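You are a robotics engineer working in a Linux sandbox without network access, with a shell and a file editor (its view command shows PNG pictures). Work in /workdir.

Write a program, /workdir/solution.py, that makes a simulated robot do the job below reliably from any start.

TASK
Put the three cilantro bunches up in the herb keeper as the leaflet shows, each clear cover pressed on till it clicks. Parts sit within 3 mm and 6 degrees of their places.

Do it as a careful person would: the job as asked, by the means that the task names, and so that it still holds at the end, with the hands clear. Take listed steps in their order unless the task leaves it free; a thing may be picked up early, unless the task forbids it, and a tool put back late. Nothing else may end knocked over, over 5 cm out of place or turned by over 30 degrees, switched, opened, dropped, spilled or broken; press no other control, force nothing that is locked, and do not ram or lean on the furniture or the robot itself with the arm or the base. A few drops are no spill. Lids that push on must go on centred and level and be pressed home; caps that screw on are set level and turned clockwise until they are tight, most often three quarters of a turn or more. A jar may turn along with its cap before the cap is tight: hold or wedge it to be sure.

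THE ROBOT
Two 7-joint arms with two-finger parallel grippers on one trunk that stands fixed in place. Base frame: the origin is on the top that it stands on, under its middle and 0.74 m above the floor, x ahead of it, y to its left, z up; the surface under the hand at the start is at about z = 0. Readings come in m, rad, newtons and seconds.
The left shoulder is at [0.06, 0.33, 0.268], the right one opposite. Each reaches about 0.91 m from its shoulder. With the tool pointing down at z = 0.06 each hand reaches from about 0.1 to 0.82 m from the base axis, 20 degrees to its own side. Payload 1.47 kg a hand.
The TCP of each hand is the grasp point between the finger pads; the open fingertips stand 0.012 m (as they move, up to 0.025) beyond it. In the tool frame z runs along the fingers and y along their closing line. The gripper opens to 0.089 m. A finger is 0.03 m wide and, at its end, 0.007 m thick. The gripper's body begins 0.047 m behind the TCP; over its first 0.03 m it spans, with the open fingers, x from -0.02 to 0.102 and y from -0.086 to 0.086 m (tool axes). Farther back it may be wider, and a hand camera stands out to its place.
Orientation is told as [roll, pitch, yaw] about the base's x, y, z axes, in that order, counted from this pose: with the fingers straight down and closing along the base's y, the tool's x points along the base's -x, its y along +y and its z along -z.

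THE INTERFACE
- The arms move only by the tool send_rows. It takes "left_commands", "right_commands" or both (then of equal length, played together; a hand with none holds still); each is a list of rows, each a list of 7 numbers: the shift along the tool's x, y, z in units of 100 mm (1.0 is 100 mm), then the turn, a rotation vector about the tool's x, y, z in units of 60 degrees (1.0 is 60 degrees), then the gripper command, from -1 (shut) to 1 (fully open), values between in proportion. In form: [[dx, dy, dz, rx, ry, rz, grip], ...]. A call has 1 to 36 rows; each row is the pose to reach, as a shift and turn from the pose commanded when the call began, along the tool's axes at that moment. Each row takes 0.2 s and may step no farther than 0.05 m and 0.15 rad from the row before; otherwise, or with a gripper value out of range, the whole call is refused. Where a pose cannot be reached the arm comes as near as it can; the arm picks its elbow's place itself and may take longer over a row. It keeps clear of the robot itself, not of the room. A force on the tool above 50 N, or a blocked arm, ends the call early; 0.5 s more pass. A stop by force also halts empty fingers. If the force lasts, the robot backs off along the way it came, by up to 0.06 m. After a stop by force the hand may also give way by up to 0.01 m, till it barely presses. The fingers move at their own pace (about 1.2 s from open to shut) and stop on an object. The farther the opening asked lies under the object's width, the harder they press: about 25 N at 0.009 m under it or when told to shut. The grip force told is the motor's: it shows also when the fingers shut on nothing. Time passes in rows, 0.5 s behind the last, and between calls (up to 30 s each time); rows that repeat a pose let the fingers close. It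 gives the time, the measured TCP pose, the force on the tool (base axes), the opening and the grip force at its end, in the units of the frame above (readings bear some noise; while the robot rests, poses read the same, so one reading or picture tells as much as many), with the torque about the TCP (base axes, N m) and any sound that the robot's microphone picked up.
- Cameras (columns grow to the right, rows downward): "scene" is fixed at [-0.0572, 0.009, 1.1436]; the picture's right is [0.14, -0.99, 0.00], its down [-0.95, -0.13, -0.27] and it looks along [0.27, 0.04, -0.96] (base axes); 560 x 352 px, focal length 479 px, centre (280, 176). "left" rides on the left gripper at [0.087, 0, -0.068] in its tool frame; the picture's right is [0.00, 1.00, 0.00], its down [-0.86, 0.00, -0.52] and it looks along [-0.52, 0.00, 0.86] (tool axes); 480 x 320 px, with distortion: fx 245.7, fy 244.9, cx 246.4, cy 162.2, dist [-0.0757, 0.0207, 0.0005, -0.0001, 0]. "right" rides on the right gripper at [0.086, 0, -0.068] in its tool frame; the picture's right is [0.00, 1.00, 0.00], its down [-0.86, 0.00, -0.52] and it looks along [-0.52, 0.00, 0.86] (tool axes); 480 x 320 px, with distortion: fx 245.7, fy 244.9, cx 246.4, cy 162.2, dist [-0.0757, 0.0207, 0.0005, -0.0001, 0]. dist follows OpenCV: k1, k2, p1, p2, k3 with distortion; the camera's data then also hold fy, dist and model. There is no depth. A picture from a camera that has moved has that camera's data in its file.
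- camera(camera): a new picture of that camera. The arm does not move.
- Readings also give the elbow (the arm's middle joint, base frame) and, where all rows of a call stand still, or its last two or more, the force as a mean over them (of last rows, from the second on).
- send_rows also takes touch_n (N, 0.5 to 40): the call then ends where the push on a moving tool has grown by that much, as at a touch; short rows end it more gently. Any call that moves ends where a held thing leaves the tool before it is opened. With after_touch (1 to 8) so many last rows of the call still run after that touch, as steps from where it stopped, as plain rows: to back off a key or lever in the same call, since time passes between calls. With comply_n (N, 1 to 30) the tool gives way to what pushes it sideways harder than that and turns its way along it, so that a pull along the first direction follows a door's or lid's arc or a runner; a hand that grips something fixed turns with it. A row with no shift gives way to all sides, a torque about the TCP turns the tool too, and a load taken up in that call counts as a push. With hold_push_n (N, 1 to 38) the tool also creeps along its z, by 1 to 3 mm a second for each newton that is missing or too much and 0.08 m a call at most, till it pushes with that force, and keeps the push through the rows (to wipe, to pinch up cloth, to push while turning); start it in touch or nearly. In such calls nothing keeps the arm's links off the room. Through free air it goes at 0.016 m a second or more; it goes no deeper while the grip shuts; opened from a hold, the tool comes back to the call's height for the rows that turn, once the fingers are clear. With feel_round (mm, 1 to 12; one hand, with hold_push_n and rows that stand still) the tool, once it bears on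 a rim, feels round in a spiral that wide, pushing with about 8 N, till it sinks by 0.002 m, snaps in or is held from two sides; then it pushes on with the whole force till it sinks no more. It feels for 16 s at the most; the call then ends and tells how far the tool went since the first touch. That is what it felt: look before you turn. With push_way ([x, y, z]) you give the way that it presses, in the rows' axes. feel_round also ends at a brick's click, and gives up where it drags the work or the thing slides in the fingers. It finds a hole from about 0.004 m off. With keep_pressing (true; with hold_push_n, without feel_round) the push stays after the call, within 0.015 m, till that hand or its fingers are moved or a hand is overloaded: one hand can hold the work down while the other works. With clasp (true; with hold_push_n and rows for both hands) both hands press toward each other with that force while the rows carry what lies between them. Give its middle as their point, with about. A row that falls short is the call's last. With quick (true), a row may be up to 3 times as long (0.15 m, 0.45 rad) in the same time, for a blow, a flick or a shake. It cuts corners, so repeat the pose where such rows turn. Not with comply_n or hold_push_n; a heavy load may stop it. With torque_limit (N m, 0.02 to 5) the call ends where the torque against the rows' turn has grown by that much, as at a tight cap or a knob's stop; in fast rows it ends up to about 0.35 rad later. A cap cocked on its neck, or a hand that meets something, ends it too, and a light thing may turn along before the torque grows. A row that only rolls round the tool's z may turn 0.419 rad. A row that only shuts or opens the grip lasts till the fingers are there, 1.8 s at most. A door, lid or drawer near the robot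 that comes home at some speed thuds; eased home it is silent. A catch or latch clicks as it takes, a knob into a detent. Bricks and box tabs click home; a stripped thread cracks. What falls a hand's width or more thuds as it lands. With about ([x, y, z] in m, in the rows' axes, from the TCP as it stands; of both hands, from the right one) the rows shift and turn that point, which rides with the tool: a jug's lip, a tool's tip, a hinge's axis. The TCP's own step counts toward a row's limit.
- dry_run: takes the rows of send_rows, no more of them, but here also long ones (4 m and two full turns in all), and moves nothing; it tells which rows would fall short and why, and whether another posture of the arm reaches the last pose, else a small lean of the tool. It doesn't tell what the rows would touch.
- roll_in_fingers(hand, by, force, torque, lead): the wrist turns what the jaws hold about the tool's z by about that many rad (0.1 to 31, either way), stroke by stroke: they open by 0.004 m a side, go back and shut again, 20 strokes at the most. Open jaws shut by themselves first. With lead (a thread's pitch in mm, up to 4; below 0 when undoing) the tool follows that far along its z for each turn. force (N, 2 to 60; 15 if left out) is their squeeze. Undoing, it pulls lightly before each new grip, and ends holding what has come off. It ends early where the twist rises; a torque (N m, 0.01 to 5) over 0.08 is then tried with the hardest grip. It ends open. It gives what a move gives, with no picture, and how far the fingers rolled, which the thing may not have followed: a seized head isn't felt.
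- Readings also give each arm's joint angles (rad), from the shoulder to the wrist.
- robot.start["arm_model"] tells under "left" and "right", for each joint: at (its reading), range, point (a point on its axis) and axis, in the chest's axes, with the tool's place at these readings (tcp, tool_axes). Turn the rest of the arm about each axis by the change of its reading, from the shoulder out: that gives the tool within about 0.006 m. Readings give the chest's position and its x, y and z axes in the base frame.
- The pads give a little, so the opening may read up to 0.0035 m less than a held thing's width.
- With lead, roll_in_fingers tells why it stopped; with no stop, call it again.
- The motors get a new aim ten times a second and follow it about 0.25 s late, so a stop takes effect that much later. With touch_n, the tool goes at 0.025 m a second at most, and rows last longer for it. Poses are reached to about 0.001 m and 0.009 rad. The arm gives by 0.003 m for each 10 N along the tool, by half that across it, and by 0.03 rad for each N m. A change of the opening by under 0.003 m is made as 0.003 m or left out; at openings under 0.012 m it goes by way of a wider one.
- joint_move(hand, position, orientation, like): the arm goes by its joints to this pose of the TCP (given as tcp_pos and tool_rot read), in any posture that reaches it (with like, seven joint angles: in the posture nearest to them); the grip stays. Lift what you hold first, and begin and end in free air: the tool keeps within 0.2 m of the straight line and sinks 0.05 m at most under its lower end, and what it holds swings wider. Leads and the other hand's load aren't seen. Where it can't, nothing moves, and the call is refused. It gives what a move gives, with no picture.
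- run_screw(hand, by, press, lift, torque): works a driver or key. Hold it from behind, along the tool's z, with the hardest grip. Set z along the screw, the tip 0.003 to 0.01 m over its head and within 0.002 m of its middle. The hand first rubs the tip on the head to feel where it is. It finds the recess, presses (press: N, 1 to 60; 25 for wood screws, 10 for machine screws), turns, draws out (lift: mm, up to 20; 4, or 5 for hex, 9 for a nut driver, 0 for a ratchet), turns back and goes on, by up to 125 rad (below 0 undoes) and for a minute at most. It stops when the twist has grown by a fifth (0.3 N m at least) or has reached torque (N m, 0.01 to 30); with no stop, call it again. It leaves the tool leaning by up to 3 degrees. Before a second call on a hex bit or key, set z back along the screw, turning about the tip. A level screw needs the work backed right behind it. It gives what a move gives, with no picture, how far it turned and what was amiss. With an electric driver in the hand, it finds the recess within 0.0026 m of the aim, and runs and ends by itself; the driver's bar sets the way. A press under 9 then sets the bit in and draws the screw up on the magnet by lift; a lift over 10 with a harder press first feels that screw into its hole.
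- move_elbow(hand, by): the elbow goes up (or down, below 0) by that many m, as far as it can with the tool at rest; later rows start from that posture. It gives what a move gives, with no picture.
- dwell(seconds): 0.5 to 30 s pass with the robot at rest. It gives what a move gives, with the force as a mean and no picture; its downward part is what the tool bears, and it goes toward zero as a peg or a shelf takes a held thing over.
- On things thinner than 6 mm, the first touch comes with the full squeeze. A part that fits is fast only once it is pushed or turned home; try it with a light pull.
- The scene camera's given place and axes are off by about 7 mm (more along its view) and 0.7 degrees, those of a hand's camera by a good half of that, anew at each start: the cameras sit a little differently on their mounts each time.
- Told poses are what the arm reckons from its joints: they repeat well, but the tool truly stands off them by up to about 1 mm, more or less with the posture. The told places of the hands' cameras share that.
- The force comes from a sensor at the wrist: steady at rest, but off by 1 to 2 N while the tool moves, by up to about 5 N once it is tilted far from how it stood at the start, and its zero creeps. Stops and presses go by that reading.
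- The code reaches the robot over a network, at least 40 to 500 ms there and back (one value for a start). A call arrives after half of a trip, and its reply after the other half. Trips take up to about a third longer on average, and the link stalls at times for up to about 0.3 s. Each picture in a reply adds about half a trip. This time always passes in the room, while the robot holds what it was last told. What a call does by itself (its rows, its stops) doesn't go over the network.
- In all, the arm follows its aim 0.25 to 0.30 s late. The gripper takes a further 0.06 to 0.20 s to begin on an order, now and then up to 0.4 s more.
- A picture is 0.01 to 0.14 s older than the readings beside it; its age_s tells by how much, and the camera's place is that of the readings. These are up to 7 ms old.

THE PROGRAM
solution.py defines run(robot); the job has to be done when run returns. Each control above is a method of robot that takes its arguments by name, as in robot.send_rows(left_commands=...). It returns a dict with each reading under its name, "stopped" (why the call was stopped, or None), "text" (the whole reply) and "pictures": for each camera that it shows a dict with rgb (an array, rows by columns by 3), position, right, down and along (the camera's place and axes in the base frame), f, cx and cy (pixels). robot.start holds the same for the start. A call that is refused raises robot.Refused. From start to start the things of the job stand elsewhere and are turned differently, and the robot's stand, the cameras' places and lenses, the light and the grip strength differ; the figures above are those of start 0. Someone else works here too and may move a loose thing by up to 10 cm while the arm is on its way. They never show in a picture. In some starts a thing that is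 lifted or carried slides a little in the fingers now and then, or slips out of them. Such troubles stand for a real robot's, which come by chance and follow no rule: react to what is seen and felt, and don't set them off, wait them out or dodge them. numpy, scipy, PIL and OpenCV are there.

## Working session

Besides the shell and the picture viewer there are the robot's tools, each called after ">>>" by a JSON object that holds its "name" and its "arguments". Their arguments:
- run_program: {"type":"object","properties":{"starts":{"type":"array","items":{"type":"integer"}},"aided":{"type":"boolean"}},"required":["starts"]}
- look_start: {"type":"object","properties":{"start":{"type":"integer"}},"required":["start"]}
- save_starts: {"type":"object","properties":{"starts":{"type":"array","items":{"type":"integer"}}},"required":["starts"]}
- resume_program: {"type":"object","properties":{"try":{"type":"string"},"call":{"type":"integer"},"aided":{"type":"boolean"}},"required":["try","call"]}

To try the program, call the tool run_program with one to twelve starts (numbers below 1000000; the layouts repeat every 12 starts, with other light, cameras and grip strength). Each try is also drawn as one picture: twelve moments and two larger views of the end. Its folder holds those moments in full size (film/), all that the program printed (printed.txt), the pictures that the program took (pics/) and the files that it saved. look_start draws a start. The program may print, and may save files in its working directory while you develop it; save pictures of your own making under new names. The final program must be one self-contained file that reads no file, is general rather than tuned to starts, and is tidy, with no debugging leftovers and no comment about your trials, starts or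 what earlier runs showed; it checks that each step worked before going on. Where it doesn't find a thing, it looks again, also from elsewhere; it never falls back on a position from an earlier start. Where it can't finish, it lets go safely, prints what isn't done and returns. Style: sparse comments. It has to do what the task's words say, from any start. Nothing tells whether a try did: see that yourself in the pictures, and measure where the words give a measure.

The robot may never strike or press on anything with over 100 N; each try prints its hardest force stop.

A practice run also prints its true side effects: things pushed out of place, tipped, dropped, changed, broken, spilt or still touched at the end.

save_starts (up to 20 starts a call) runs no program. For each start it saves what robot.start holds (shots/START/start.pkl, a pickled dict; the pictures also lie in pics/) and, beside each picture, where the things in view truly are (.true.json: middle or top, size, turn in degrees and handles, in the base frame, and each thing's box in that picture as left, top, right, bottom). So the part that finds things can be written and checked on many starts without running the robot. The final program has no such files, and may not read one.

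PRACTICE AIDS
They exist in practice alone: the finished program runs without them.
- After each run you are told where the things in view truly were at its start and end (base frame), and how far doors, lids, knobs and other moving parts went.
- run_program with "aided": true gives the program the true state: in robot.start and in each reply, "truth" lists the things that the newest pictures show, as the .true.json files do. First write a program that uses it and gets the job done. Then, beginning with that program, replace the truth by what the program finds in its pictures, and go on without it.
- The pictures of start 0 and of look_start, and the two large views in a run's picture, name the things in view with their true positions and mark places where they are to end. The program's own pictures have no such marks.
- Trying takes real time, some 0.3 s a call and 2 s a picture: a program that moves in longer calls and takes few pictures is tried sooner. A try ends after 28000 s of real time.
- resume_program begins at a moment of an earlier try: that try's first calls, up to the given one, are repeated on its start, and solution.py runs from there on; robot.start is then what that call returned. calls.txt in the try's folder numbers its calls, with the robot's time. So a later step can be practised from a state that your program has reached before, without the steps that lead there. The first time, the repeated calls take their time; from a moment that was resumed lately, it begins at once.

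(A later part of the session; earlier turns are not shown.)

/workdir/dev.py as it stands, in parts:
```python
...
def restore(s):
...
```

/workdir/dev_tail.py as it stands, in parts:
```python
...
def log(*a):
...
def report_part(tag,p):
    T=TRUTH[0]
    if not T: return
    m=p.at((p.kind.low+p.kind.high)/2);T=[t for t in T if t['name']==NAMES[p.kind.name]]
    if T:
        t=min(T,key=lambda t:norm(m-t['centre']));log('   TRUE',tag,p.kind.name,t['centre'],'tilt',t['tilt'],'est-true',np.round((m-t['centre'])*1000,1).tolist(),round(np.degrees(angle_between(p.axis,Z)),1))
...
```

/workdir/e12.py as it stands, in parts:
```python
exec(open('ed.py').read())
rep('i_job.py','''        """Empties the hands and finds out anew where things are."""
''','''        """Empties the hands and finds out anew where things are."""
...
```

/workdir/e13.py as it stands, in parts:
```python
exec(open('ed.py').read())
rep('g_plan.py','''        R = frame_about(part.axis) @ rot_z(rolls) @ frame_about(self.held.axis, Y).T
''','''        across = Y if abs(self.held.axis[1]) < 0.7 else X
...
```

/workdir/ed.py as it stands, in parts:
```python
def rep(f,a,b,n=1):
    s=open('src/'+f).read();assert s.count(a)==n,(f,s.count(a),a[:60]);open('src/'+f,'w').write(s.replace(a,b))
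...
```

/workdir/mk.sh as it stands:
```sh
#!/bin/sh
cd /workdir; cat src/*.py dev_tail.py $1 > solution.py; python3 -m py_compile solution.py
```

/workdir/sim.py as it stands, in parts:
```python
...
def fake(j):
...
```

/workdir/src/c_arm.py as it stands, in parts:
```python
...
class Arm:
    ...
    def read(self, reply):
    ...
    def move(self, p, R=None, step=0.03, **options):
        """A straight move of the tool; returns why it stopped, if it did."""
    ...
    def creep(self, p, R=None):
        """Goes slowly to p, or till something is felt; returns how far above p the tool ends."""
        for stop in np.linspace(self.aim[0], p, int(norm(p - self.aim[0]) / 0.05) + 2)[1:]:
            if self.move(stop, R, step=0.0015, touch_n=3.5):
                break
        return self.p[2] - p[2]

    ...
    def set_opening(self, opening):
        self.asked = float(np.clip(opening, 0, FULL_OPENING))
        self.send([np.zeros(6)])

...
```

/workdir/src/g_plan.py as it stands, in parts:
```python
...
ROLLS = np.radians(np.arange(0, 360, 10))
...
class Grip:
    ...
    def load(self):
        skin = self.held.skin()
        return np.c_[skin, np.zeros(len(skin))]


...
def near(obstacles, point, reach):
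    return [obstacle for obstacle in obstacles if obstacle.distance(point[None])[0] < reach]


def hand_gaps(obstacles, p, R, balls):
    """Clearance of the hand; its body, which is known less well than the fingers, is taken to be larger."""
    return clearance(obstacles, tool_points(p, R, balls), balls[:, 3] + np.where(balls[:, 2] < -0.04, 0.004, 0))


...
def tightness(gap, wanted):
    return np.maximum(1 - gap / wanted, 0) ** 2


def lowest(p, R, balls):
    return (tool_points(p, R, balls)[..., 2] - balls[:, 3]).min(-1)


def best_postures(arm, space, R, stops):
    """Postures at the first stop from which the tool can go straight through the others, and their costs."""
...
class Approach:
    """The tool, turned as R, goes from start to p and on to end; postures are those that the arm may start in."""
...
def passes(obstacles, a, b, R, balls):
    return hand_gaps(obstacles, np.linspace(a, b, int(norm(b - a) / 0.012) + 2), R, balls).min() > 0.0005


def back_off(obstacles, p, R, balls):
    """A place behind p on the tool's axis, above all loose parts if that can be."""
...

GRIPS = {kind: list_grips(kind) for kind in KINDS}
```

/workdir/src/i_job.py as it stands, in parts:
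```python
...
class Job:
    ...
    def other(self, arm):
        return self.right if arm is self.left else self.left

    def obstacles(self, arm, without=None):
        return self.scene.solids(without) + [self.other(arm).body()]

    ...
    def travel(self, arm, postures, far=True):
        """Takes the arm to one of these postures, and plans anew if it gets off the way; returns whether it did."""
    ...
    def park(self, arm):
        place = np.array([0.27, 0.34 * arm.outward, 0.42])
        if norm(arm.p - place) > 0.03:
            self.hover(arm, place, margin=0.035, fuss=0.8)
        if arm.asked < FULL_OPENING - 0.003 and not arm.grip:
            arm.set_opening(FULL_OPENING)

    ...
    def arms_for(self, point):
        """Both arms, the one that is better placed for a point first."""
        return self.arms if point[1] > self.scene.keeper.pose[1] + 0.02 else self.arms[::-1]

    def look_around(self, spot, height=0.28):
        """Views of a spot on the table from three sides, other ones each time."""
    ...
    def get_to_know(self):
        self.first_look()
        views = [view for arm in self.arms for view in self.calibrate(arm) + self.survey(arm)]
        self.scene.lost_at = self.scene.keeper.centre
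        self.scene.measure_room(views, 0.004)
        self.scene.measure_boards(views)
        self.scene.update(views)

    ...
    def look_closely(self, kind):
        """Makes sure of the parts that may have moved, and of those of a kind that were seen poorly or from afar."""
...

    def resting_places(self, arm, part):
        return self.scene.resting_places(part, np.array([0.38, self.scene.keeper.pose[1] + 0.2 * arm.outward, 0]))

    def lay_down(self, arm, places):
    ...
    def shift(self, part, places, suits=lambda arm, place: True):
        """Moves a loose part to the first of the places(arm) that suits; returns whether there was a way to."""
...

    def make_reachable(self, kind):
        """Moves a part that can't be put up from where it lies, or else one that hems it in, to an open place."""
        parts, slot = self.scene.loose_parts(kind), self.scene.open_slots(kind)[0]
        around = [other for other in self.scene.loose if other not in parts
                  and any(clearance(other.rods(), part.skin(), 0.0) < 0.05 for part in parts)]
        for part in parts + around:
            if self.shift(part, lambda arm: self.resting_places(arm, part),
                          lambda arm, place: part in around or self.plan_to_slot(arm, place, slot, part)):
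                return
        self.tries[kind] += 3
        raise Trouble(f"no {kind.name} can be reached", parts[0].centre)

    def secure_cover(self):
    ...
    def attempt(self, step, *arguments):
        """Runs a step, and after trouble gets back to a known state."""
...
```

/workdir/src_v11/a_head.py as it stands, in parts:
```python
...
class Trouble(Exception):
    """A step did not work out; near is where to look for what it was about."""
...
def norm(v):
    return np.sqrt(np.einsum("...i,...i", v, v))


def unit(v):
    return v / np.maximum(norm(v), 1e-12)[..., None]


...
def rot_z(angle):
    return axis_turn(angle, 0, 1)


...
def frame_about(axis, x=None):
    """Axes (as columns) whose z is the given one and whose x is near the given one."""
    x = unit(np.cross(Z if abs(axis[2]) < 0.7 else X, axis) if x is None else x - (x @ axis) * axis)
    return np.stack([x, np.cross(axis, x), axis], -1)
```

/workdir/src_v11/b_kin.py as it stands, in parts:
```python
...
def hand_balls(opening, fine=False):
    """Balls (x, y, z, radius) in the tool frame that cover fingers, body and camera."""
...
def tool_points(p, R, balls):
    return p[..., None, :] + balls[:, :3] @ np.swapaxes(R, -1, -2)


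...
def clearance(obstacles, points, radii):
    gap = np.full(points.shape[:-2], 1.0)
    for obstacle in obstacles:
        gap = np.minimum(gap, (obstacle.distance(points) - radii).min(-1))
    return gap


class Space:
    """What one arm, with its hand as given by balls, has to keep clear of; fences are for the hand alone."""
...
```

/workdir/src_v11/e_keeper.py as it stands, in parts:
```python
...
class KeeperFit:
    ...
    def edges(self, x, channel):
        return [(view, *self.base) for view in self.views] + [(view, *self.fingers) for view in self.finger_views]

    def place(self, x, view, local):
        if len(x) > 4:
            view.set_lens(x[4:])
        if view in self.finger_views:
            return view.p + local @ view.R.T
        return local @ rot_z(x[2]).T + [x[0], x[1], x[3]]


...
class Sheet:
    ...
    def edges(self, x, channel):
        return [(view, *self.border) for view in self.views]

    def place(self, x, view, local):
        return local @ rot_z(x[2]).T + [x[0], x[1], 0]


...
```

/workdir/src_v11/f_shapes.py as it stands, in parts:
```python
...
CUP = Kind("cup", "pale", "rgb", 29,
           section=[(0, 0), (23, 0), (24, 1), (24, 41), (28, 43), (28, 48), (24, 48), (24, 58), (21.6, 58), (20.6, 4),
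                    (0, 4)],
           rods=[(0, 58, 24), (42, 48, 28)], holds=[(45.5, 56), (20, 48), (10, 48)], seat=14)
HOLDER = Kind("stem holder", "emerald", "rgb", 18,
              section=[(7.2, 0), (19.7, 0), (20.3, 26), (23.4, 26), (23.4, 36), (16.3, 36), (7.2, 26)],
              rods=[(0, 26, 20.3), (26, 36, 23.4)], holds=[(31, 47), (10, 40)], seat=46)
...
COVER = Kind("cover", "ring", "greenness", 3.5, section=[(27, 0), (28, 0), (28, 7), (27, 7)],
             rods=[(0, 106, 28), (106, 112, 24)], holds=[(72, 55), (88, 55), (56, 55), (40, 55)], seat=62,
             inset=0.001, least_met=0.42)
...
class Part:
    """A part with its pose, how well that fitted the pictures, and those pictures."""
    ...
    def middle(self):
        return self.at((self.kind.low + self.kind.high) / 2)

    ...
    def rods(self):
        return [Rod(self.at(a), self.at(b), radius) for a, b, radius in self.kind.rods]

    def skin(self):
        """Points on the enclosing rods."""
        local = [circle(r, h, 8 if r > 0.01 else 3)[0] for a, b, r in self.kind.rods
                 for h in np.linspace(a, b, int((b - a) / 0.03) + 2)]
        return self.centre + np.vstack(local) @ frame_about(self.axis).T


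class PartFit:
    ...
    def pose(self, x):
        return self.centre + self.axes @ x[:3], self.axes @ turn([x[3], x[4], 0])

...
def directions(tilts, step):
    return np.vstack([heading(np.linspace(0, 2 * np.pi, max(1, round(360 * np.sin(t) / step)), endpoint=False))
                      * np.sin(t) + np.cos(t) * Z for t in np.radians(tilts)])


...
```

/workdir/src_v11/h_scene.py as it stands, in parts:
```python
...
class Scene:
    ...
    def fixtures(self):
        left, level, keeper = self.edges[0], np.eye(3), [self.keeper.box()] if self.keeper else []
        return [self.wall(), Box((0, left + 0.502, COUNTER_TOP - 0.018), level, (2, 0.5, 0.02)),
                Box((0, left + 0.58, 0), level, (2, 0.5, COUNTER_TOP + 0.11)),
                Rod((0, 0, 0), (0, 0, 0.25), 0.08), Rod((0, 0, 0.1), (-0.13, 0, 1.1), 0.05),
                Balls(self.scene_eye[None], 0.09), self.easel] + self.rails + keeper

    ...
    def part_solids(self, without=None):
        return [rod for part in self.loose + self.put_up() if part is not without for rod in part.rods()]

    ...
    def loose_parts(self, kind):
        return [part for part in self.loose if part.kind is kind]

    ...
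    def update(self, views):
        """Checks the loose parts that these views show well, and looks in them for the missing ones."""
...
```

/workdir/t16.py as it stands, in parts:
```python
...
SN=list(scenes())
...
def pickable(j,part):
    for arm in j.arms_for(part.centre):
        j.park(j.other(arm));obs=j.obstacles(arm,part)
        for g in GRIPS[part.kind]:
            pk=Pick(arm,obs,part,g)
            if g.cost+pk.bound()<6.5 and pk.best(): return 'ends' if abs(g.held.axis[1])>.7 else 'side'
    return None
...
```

```bash
cd /workdir; cat > e14.py <<'EOF'
exec(open('ed.py').read())
rep('g_plan.py','''GRIPS = {kind''','''def sweep_starts(part, way, R, hand):
    """Tool places, one for each R, that have the fingertips right behind a part; and how far under its top."""
    top, offsets = part.skin()[:, 2].max(), np.arange(0.006, 0.1, 0.004)
    balls = tool_points(np.zeros(3), R, hand)
    tip = balls[np.arange(len(R)), (balls[..., 2] - hand[:, 3]).argmin(1)] - hand[0, 3] * Z
    for depth in (0.024, 0.012, 0.006, 0.003):
        p = np.r_[part.middle()[:2], top - depth] - tip - offsets[:, None, None] * way
        clear = clearance(part.rods(), p[:, :, None] + balls, hand[:, 3]) > -0.001
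        yield p[clear.argmax(0), np.arange(len(R))], depth


def plan_sweep(arm, others, part, toward):
    """An approach on which the shut fingertips come down behind a part and sweep it out toward a place."""
    hand, close_by = hand_balls(0.0, True), near(others, part.centre, 0.35)
    R = np.vstack([frame_about(-axis) @ rot_z(ROLLS[::3]) for axis in directions([0, 20, 35, 50], 25)])
    options = []
    for way in directions([90], 20):
        gaps = clearance(close_by, part.skin() + 0.003 * Z + np.array([0, 0.02, 0.06])[:, None, None] * way, 0.0)
        room = clearance(close_by, (part.middle() + 0.06 * way + 0.06 * Z)[None], 0.0)
        gain = way @ unit(toward - part.centre) + 25 * room
        for p, depth in sweep_starts(part, way, R, hand) if gaps[1:].min() > min(gaps[0], 0) - 0.001 else ():
            gap = hand_gaps(close_by, p, R, hand)
            costs = tightness(gap, 0.008) + tightness(depth, 0.024) - gain + (1 + R[:, 2, 2]) + 0.5 * np.abs(R[..., 0] @ way)
            options += [(costs[i], p[i], R[i], way) for i in np.flatnonzero(gap > 0.001)]
    space = Space(arm.side, others, hand)
    for cost, p, R, way in sorted(options, key=lambda option: option[0])[:400]:
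        start, end = back_off(close_by, p, R, hand), p + 0.06 * way
        if start is not None and passes(close_by, p, end, R, hand) and passes(close_by, end, end + start - p, R, hand):
            postures = best_postures(arm, space, R, (start, p, end, end + start - p))[0]
            if len(postures):
                return Approach(cost, postures, R, start, p, end, 0.0)
    return None


GRIPS = {kind''')
rep('i_job.py','''    def resting_places(self, arm, part):
        return self.scene.resting_places(part, np.array([0.38, self.scene.keeper.pose[1] + 0.2 * arm.outward, 0]))
''','''    def handy_spot(self, arm):
        return np.array([0.38, self.scene.keeper.pose[1] + 0.2 * arm.outward, 0])

    def resting_places(self, arm, part):
        return self.scene.resting_places(part, self.handy_spot(arm))
''')
rep('i_job.py','''    def make_reachable(self, kind):''','''    def sweep(self, part):
        """Sweeps a part that can't be gripped out of its corner; returns whether there was a way to."""
        for arm in self.arms_for(part.centre):
            self.park(self.other(arm))
            sweep = plan_sweep(arm, self.obstacles(arm, part), part, self.handy_spot(arm))
            if sweep:
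                arm.set_opening(0.0)
                if self.travel(arm, sweep.postures):
                    log("sweep", part.centre, part.axis, sweep.p, sweep.end, sweep.R[:, 2], sweep.R[:, 1])
                    arm.move(sweep.p - 0.03 * sweep.R[:, 2], sweep.R, step=0.005, touch_n=4) or arm.creep(sweep.p)
                    log("behind", (arm.p - sweep.p) * 1000, arm.force)
                    arm.creep(arm.p + sweep.end - sweep.p)
                    log("swept", (arm.p - sweep.end) * 1000, arm.force)
                    arm.move(arm.p + sweep.start - sweep.p, step=0.015)
                    self.park(arm)
                    return True
        return False

    def make_reachable(self, kind):''')
rep('i_job.py','''        self.tries[kind] += 3
        raise Trouble(f"no {kind.name} can be reached", parts[0].centre)
''','''        for part in parts:
            if self.sweep(part):
                raise Trouble(f"a {kind.name} had to be swept clear", part.centre)
        self.tries[kind] += 3
        raise Trouble(f"no {kind.name} can be reached", parts[0].centre)
''')
EOF
python3 e14.py; cat > t17.py <<'EOF'
exec(open('t16.py').read().split("if __name__")[0])
for k,kn,name,c,a in pickle.load(open('bad1.pkl','rb')):
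    j=fake(restore(SN[k]));part=Part(KN[kn],c,a);j.scene.loose=[part];t=time.time();out=[]
    for it in range(3):
        arm=j.arms_for(part.centre)[0];j.park(j.other(arm))
        s=plan_sweep(arm,j.obstacles(arm,part),part,j.handy_spot(arm))
        if not s: out.append('NONE');break
        way=unit(s.end-s.p);depth=part.skin()[:,2].max()-lowest(s.p,s.R,hand_balls(0.,True))
        out.append('way %s depth %d tilt %d'%(way[:2].round(1),round(depth*1000),np.degrees(np.arccos(-s.R[2,2]))))
        part=Part(part.kind,part.centre+way*(.06 if depth>.01 else .02),part.axis);j.scene.loose=[part]
        if pickable(j,part): out.append('OK');break
    print(kn,name,c.round(2),a[:2].round(1),out,'%.0fs'%(time.time()-t),flush=True)
EOF
timeout 550 python3 t17.py
```

```text
Traceback (most recent call last):
  File "/workdir/t17.py", line 1, in <module>
    exec(open('t16.py').read().split("if __name__")[0])
    ~~~~^^^^^^^^^^^^^^^^^^^^^^^^^^^^^^^^^^^^^^^^^^^^^^^
  File "<string>", line 1
    exec(open('sim.py').read().split("
                                     ^
SyntaxError: unterminated string literal (detected at line 1)
```

```bash
cd /workdir; sed -i '1s/.*/exec(open("t16.py").read().split("\\nif __name__")[0])/' t17.py; timeout 550 python3 t17.py
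```

```text
cover free [0.25 0.42 0.03] [-1.  -0.1] ['way [ 0.9 -0.3] depth 24 tilt 50', 'way [1. 0.] depth 24 tilt 35', 'OK'] 8s
cover easel [0.73 0.36 0.03] [-1. -0.] ['NONE'] 2s
cover wall [ 0.6  -0.56  0.03] [-1. -0.] ['way [-0.5  0.9] depth 24 tilt 50', 'OK'] 3s
cover easel [0.72 0.44 0.03] [-1.   0.2] ['NONE'] 2s
cover easel [0.4  0.35 0.03] [0.1 1. ] ['way [-0.5 -0.9] depth 24 tilt 50', 'OK'] 2s
stem holder easel [0.41 0.41 0.02] [0.1 1. ] ['way [-0.5 -0.9] depth 12 tilt 35', 'OK'] 2s
cover wall [ 0.07 -0.43  0.03] [ 0.9 -0.3] ['NONE'] 4s
cover free [0.49 0.46 0.03] [1. 0.] ['NONE'] 3s
cover free [0.7  0.37 0.03] [-0.8  0.6] ['way [-1.  0.] depth 3 tilt 50', 'way [-1.  0.] depth 12 tilt 50', 'way [-1.  0.] depth 24 tilt 50', 'OK'] 10s
cup easel [0.54 0.34 0.03] [1.  0.1] ['way [-1.  0.] depth 24 tilt 50', 'OK'] 3s
cover free [0.14 0.31 0.03] [-0.5  0.9] ['NONE'] 7s
stem holder board [ 0.24 -0.49  0.02] [-1.   0.1] ['way [0.9 0.3] depth 24 tilt 35', 'OK'] 2s
cover free [0.13 0.37 0.03] [ 0.2 -1. ] ['NONE'] 8s
stem holder free [0.67 0.36 0.02] [-0.9 -0.3] ['way [-1.  0.] depth 3 tilt 19', 'way [-1.  0.] depth 6 tilt 19', 'way [-1.  0.] depth 12 tilt 19'] 11s
cover wall [ 0.34 -0.56  0.03] [ 1. -0.] ['way [-0.2  1. ] depth 24 tilt 50', 'OK'] 3s
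cover easel [ 0.61 -0.05  0.03] [ 1. -0.] ['way [-0.5 -0.9] depth 24 tilt 50', 'OK'] 3s
cup wall [ 0.17 -0.56  0.03] [1. 0.] ['way [0.8 0.6] depth 24 tilt 50', 'OK'] 3s
cup free [0.59 0.52 0.03] [ 1.  -0.1] ['NONE'] 3s
cover keeper [0.39 0.07 0.03] [-0.1  1. ] ['way [0.2 1. ] depth 24 tilt 19', 'OK'] 2s
cover wall [ 0.16 -0.5   0.03] [-1.  -0.1] ['way [0.9 0.3] depth 24 tilt 50', 'way [1. 0.] depth 24 tilt 50', 'way [1. 0.] depth 24 tilt 19', 'OK'] 6s
cover wall [ 0.21 -0.56  0.03] [-1.  0.] ['way [0.8 0.6] depth 24 tilt 50', 'OK'] 3s
cover wall [ 0.3  -0.52  0.03] [1. 0.] ['way [0.8 0.6] depth 24 tilt 50', 'OK'] 2s
cup easel [0.63 0.35 0.03] [-1.  -0.2] ['way [-1.  0.] depth 3 tilt 50', 'way [-1.  0.] depth 12 tilt 50', 'way [-1.  0.] depth 24 tilt 19', 'OK'] 9s
stem holder wall [ 0.16 -0.46  0.02] [-1.   0.2] ['way [0.5 0.9] depth 3 tilt 50', 'way [0.8 0.6] depth 24 tilt 50', 'OK'] 7s
cover easel [ 0.72 -0.05  0.03] [-1.  0.] ['way [-0.5 -0.9] depth 24 tilt 50', 'OK'] 3s
cover board [0.21 0.44 0.03] [-1. -0.] ['way [ 0.9 -0.3] depth 24 tilt 50', 'OK'] 5s
stem holder free [0.12 0.33 0.02] [-0.2 -1. ] ['NONE'] 7s
cover easel [0.45 0.46 0.03] [0.2 1. ] ['way [-0.5 -0.9] depth 24 tilt 50', 'OK'] 3s
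cover wall [ 0.26 -0.51  0.03] [1.  0.2] ['way [1. 0.] depth 24 tilt 35', 'way [0.9 0.3] depth 24 tilt 50', 'OK'] 2s
cover free [0.15 0.48 0.03] [-0.2 -1. ] ['way [-0.5 -0.9] depth 24 tilt 35', 'NONE'] 13s
stem holder free [0.61 0.38 0.02] [-0.1  1. ] ['way [-1.  0.] depth 24 tilt 35', 'OK'] 4s
cup free [0.12 0.38 0.03] [-0.9 -0.4] ['NONE'] 8s
cup easel [0.68 0.36 0.03] [ 1. -0.] ['NONE'] 3s
cup free [0.13 0.44 0.03] [-0.9 -0.3] ['way [1. 0.] depth 24 tilt 50', 'OK'] 5s
cover wall [ 0.57 -0.51  0.03] [1. 0.] ['way [-0.5  0.9] depth 24 tilt 50', 'OK'] 3s
stem holder board [ 0.27 -0.49  0.02] [-1.  -0.1] ['way [1. 0.] depth 24 tilt 19', 'OK'] 2s
```

```bash
cd /workdir; cat > x3.py <<'EOF'

MAXTROUBLE=30
def corner(job,kind,spot,n,tag):
    sc=job.scene;r=kind.rods[:,2].max();log('=== CORNER',tag)
    job.look_closely(kind)
    for part in sorted(sc.loose_parts(kind),key=lambda p:norm(p.centre-spot)):
        places=[Part(kind,spot+n*(r+g)+r*Z-(kind.low+kind.high)/2*a,a,0.) for g in (.025,.035,.05) for a in (np.cross(Z,n),-np.cross(Z,n))]
        places=[p for p in places if clearance(sc.fixtures()+sc.boards+sc.part_solids(part),p.skin(),0.)>0.002]
        if job.shift(part,lambda arm:places): break
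    else: return log('=== no shift')
    sc.update(job.look_around(spot+n*.06))
    part=min(sc.loose_parts(kind),key=lambda p:norm(p.middle()-spot));arm=job.arms_for(part.centre)[0];hand=hand_balls(0.,True)
    gap=(part.middle()-spot)@n-r
    for tilt in (.4,.6,.2):
      for roll in (1,-1):
        z=-Z*np.cos(tilt)-n*np.sin(tilt);R=frame_about(z,roll*np.cross(Z,n))
        p=next(sweep_starts(part,-n,R[None],hand))[0][0]+n*.004;obs=job.obstacles(arm,part);end=p-n*(gap+.008)
        start=back_off(obs,p,R,hand)
        if start is None or not passes(obs,p,end,R,hand): continue
        Q=best_postures(arm,Space(arm.side,obs,hand),R,(start,p,end,end+start-p))[0]
        arm.set_opening(0.)
        if len(Q) and job.travel(arm,Q):
            arm.move(p,R,step=.005,touch_n=4);arm.creep(end);log('pushed',(arm.p-end)*1000);arm.move(arm.p+start-p,step=.015);break
      else: continue
      break
    else: log('=== no push')
    sc.update(job.look_around(spot+n*.04))
    for k in range(4):
        part=min(sc.loose_parts(kind),key=lambda p:norm(p.middle()-spot));report_part('cornered',part)
        log('=== gap',((part.middle()-spot)@n-r)*1000,part.axis)
        def step():
            if job.shift(part,lambda arm:job.resting_places(arm,part)): return True
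            if job.sweep(part): raise Trouble('swept',part.centre)
            log('=== NO SWEEP');return True
        if job.attempt(step): break
    log('=== end',tag)
    sc.update(job.look_around(sc.loose[-1].centre))
def work(job):
    job.get_to_know();sc=job.scene;e=sc.easel.pose;Re=rot_z(e[2]);y=sc.keeper.pose[1]
    front=lambda s:np.r_[e[:2],0]+Re@[-.098+.008,s,0]
    for kind,spot,n,tag in [(COVER,np.array([.58,sc.edges[1],0]),Y,'cover wall'),(HOLDER,front(.0),-Re[:,0],'holder easel'),
        (CUP,sc.keeper.centre-.045*X,-X,'cup keeper'),(COVER,front(-.1),-Re[:,0],'cover easel')]:
        try: corner(job,kind,spot,n,tag)
        except Trouble as t: log('=== trouble',t);job.attempt(job.recover,t)
Job.work=work
EOF
./mk.sh x3.py
```

```text
(no output)
```

>>> {"name": "run_program", "arguments": {"starts": [255,252,246], "aided": true}}

```text
start 255: the program ran to its end; ended at 912 s after 413 calls; force stops 0; side effects: none; picture: runs/041_start255/film.png
truly, at the start (base frame, m): keeper cup middle [0.211, 0.153, 0.039], turned 24.0 degrees; stem holder middle [0.338, 0.185, 0.028], turned -122.0 degrees; cilantro bunch middle [0.292, -0.289, 0.03], turned -90.0 degrees; keeper cup middle [0.248, 0.253, 0.039], turned -76.0 degrees; stem holder middle [0.414, 0.255, 0.028], turned -92.0 degrees; cilantro bunch middle [0.292, -0.364, 0.03], turned -90.0 degrees; keeper cup middle [0.27, 0.33, 0.039], turned -94.0 degrees; stem holder middle [0.428, 0.321, 0.028], turned -3.0 degrees; cilantro bunch middle [0.292, -0.439, 0.03], turned -90.0 degrees; clear cover middle [0.25, -0.175, 0.028], turned 46.0 degrees; clear cover middle [0.445, -0.231, 0.037], turned 145.0 degrees; clear cover middle [0.42, -0.462, 0.038], turned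 -54.0 degrees; herb keeper base middle [0.35, -0.074, 0.016], turned -90.0 degrees; glass lid middle [0.38, 0.73, 0.2], turned -86.0 degrees; herb keeper leaflet middle [0.619, 0.103, 0.133], turned -84.0 degrees; cup board middle [0.319, 0.237, 0.005], turned -94.0 degrees
truly, at the end (base frame, m): keeper cup middle [0.58, -0.41, 0.029], turned -78.0 degrees; stem holder middle [0.338, 0.185, 0.028], turned -122.0 degrees; cilantro bunch middle [0.292, -0.289, 0.03], turned -90.0 degrees; keeper cup middle [0.248, 0.253, 0.039], turned -76.0 degrees; stem holder middle [0.197, 0.009, 0.022], turned 115.0 degrees; cilantro bunch middle [0.292, -0.364, 0.03], turned -90.0 degrees; keeper cup middle [0.27, 0.33, 0.039], turned -94.0 degrees; stem holder middle [0.428, 0.321, 0.028], turned -3.0 degrees; cilantro bunch middle [0.292, -0.439, 0.03], turned -90.0 degrees; clear cover middle [0.25, -0.175, 0.028], turned 46.0 degrees; clear cover middle [0.52, -0.008, 0.027], turned -174.0 degrees; clear cover middle [0.581, -0.564, 0.027], turned 90.0 degrees; herb board middle [0.345, -0.364, 0.011], turned -90.0 degrees; cup board middle [0.319, 0.237, 0.005], turned -94.0 degrees
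Looking again, as swept
Looking again, as swept
Looking again, as swept
Looking again, as swept
Not done: place 1 has no cup; place 2 has no cup; place 3 has no cup

start 252: the program ran to its end; ended at 891 s after 442 calls; force stops 0; side effects: none; picture: runs/041_start252/film.png
truly, at the start (base frame, m): stem holder middle [0.34, 0.258, 0.028], turned 169.0 degrees; cilantro bunch middle [0.242, -0.189, 0.03], turned -90.0 degrees; keeper cup middle [0.21, 0.326, 0.039], turned -90.0 degrees; stem holder middle [0.317, 0.349, 0.028], turned 136.0 degrees; cilantro bunch middle [0.242, -0.264, 0.03], turned -90.0 degrees; keeper cup middle [0.192, 0.437, 0.039], turned 96.0 degrees; stem holder middle [0.312, 0.477, 0.023], turned 22.0 degrees; cilantro bunch middle [0.242, -0.339, 0.03], turned -90.0 degrees; clear cover middle [0.399, -0.08, 0.028], turned -125.0 degrees; clear cover middle [0.388, -0.171, 0.038], turned -177.0 degrees; clear cover middle [0.371, -0.371, 0.038], turned -159.0 degrees; herb keeper base middle [0.3, 0.026, 0.016], turned -90.0 degrees; herb keeper leaflet middle [0.557, 0.289, 0.133], turned -96.0 degrees; cup board middle [0.265, 0.326, 0.005], turned -90.0 degrees; herb board middle [0.295, -0.264, 0.011], turned -90.0 degrees
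truly, at the end (base frame, m): keeper cup middle [0.561, -0.254, 0.029], turned 55.0 degrees; stem holder middle [0.577, -0.06, 0.022], turned 96.0 degrees; cilantro bunch middle [0.242, -0.189, 0.03], turned -90.0 degrees; keeper cup middle [0.21, 0.326, 0.039], turned -90.0 degrees; stem holder middle [0.317, 0.349, 0.028], turned 136.0 degrees; cilantro bunch middle [0.242, -0.264, 0.03], turned -90.0 degrees; keeper cup middle [0.192, 0.437, 0.039], turned 96.0 degrees; stem holder middle [0.312, 0.477, 0.023], turned 22.0 degrees; cilantro bunch middle [0.242, -0.339, 0.03], turned -90.0 degrees; clear cover middle [0.441, 0.2, 0.028], turned -6.0 degrees; clear cover middle [0.46, -0.052, 0.056], turned 64.0 degrees; clear cover middle [0.58, -0.471, 0.027], turned 90.0 degrees; cup board middle [0.265, 0.326, 0.005], turned -90.0 degrees; herb board middle [0.295, -0.264, 0.011], turned -90.0 degrees; herb keeper leaflet middle [0.566, 0.288, 0.133], turned -95.0 degrees
Looking again, as the cover is not where it was
Looking again, as swept
Looking again, as swept
Looking again, as swept
Not done: place 1 has no cup; place 2 has no cup; place 3 has no cup

start 246: the program ran to its end; ended at 930 s after 441 calls; force stops 0; side effects: none; picture: runs/041_start246/film.png
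truly, at the start (base frame, m): keeper cup middle [0.307, 0.216, 0.039], turned 57.0 degrees; stem holder middle [0.338, 0.139, 0.028], turned -3.0 degrees; cilantro bunch middle [0.296, -0.321, 0.03], turned -92.0 degrees; keeper cup middle [0.156, 0.215, 0.026], turned 99.0 degrees; stem holder middle [0.416, 0.105, 0.028], turned 79.0 degrees; cilantro bunch middle [0.293, -0.396, 0.03], turned -92.0 degrees; keeper cup middle [0.233, 0.421, 0.026], turned -148.0 degrees; stem holder middle [0.395, 0.308, 0.028], turned 35.0 degrees; cilantro bunch middle [0.29, -0.47, 0.03], turned -92.0 degrees; clear cover middle [0.458, -0.285, 0.038], turned -169.0 degrees; clear cover middle [0.48, -0.41, 0.038], turned 173.0 degrees; clear cover middle [0.416, -0.479, 0.038], turned 39.0 degrees; herb keeper leaflet middle [0.584, 0.059, 0.133], turned -95.0 degrees; herb keeper base middle [0.35, -0.074, 0.016], turned -90.0 degrees; cup board middle [0.315, 0.226, 0.005], turned -90.0 degrees; glass lid middle [0.38, 0.73, 0.2], turned -86.0 degrees
truly, at the end (base frame, m): keeper cup middle [0.581, -0.372, 0.026], turned 76.0 degrees; stem holder middle [0.338, 0.139, 0.028], turned -4.0 degrees; cilantro bunch middle [0.296, -0.321, 0.03], turned -92.0 degrees; keeper cup middle [0.156, 0.215, 0.026], turned 99.0 degrees; stem holder middle [0.197, 0.011, 0.022], turned -65.0 degrees; cilantro bunch middle [0.293, -0.396, 0.03], turned -92.0 degrees; keeper cup middle [0.233, 0.421, 0.026], turned -148.0 degrees; stem holder middle [0.395, 0.308, 0.028], turned 35.0 degrees; cilantro bunch middle [0.29, -0.47, 0.03], turned -92.0 degrees; clear cover middle [0.464, -0.032, 0.027], turned -4.0 degrees; clear cover middle [0.582, -0.567, 0.028], turned 90.0 degrees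; clear cover middle [0.202, -0.173, 0.056], turned -38.0 degrees; herb board middle [0.346, -0.398, 0.011], turned -92.0 degrees; cup board middle [0.315, 0.226, 0.005], turned -90.0 degrees
Looking again, as swept
Looking again, as swept
Looking again, as swept
Looking again, as swept
Not done: place 1 has no cup; place 2 has no cup; place 3 has no cup
```

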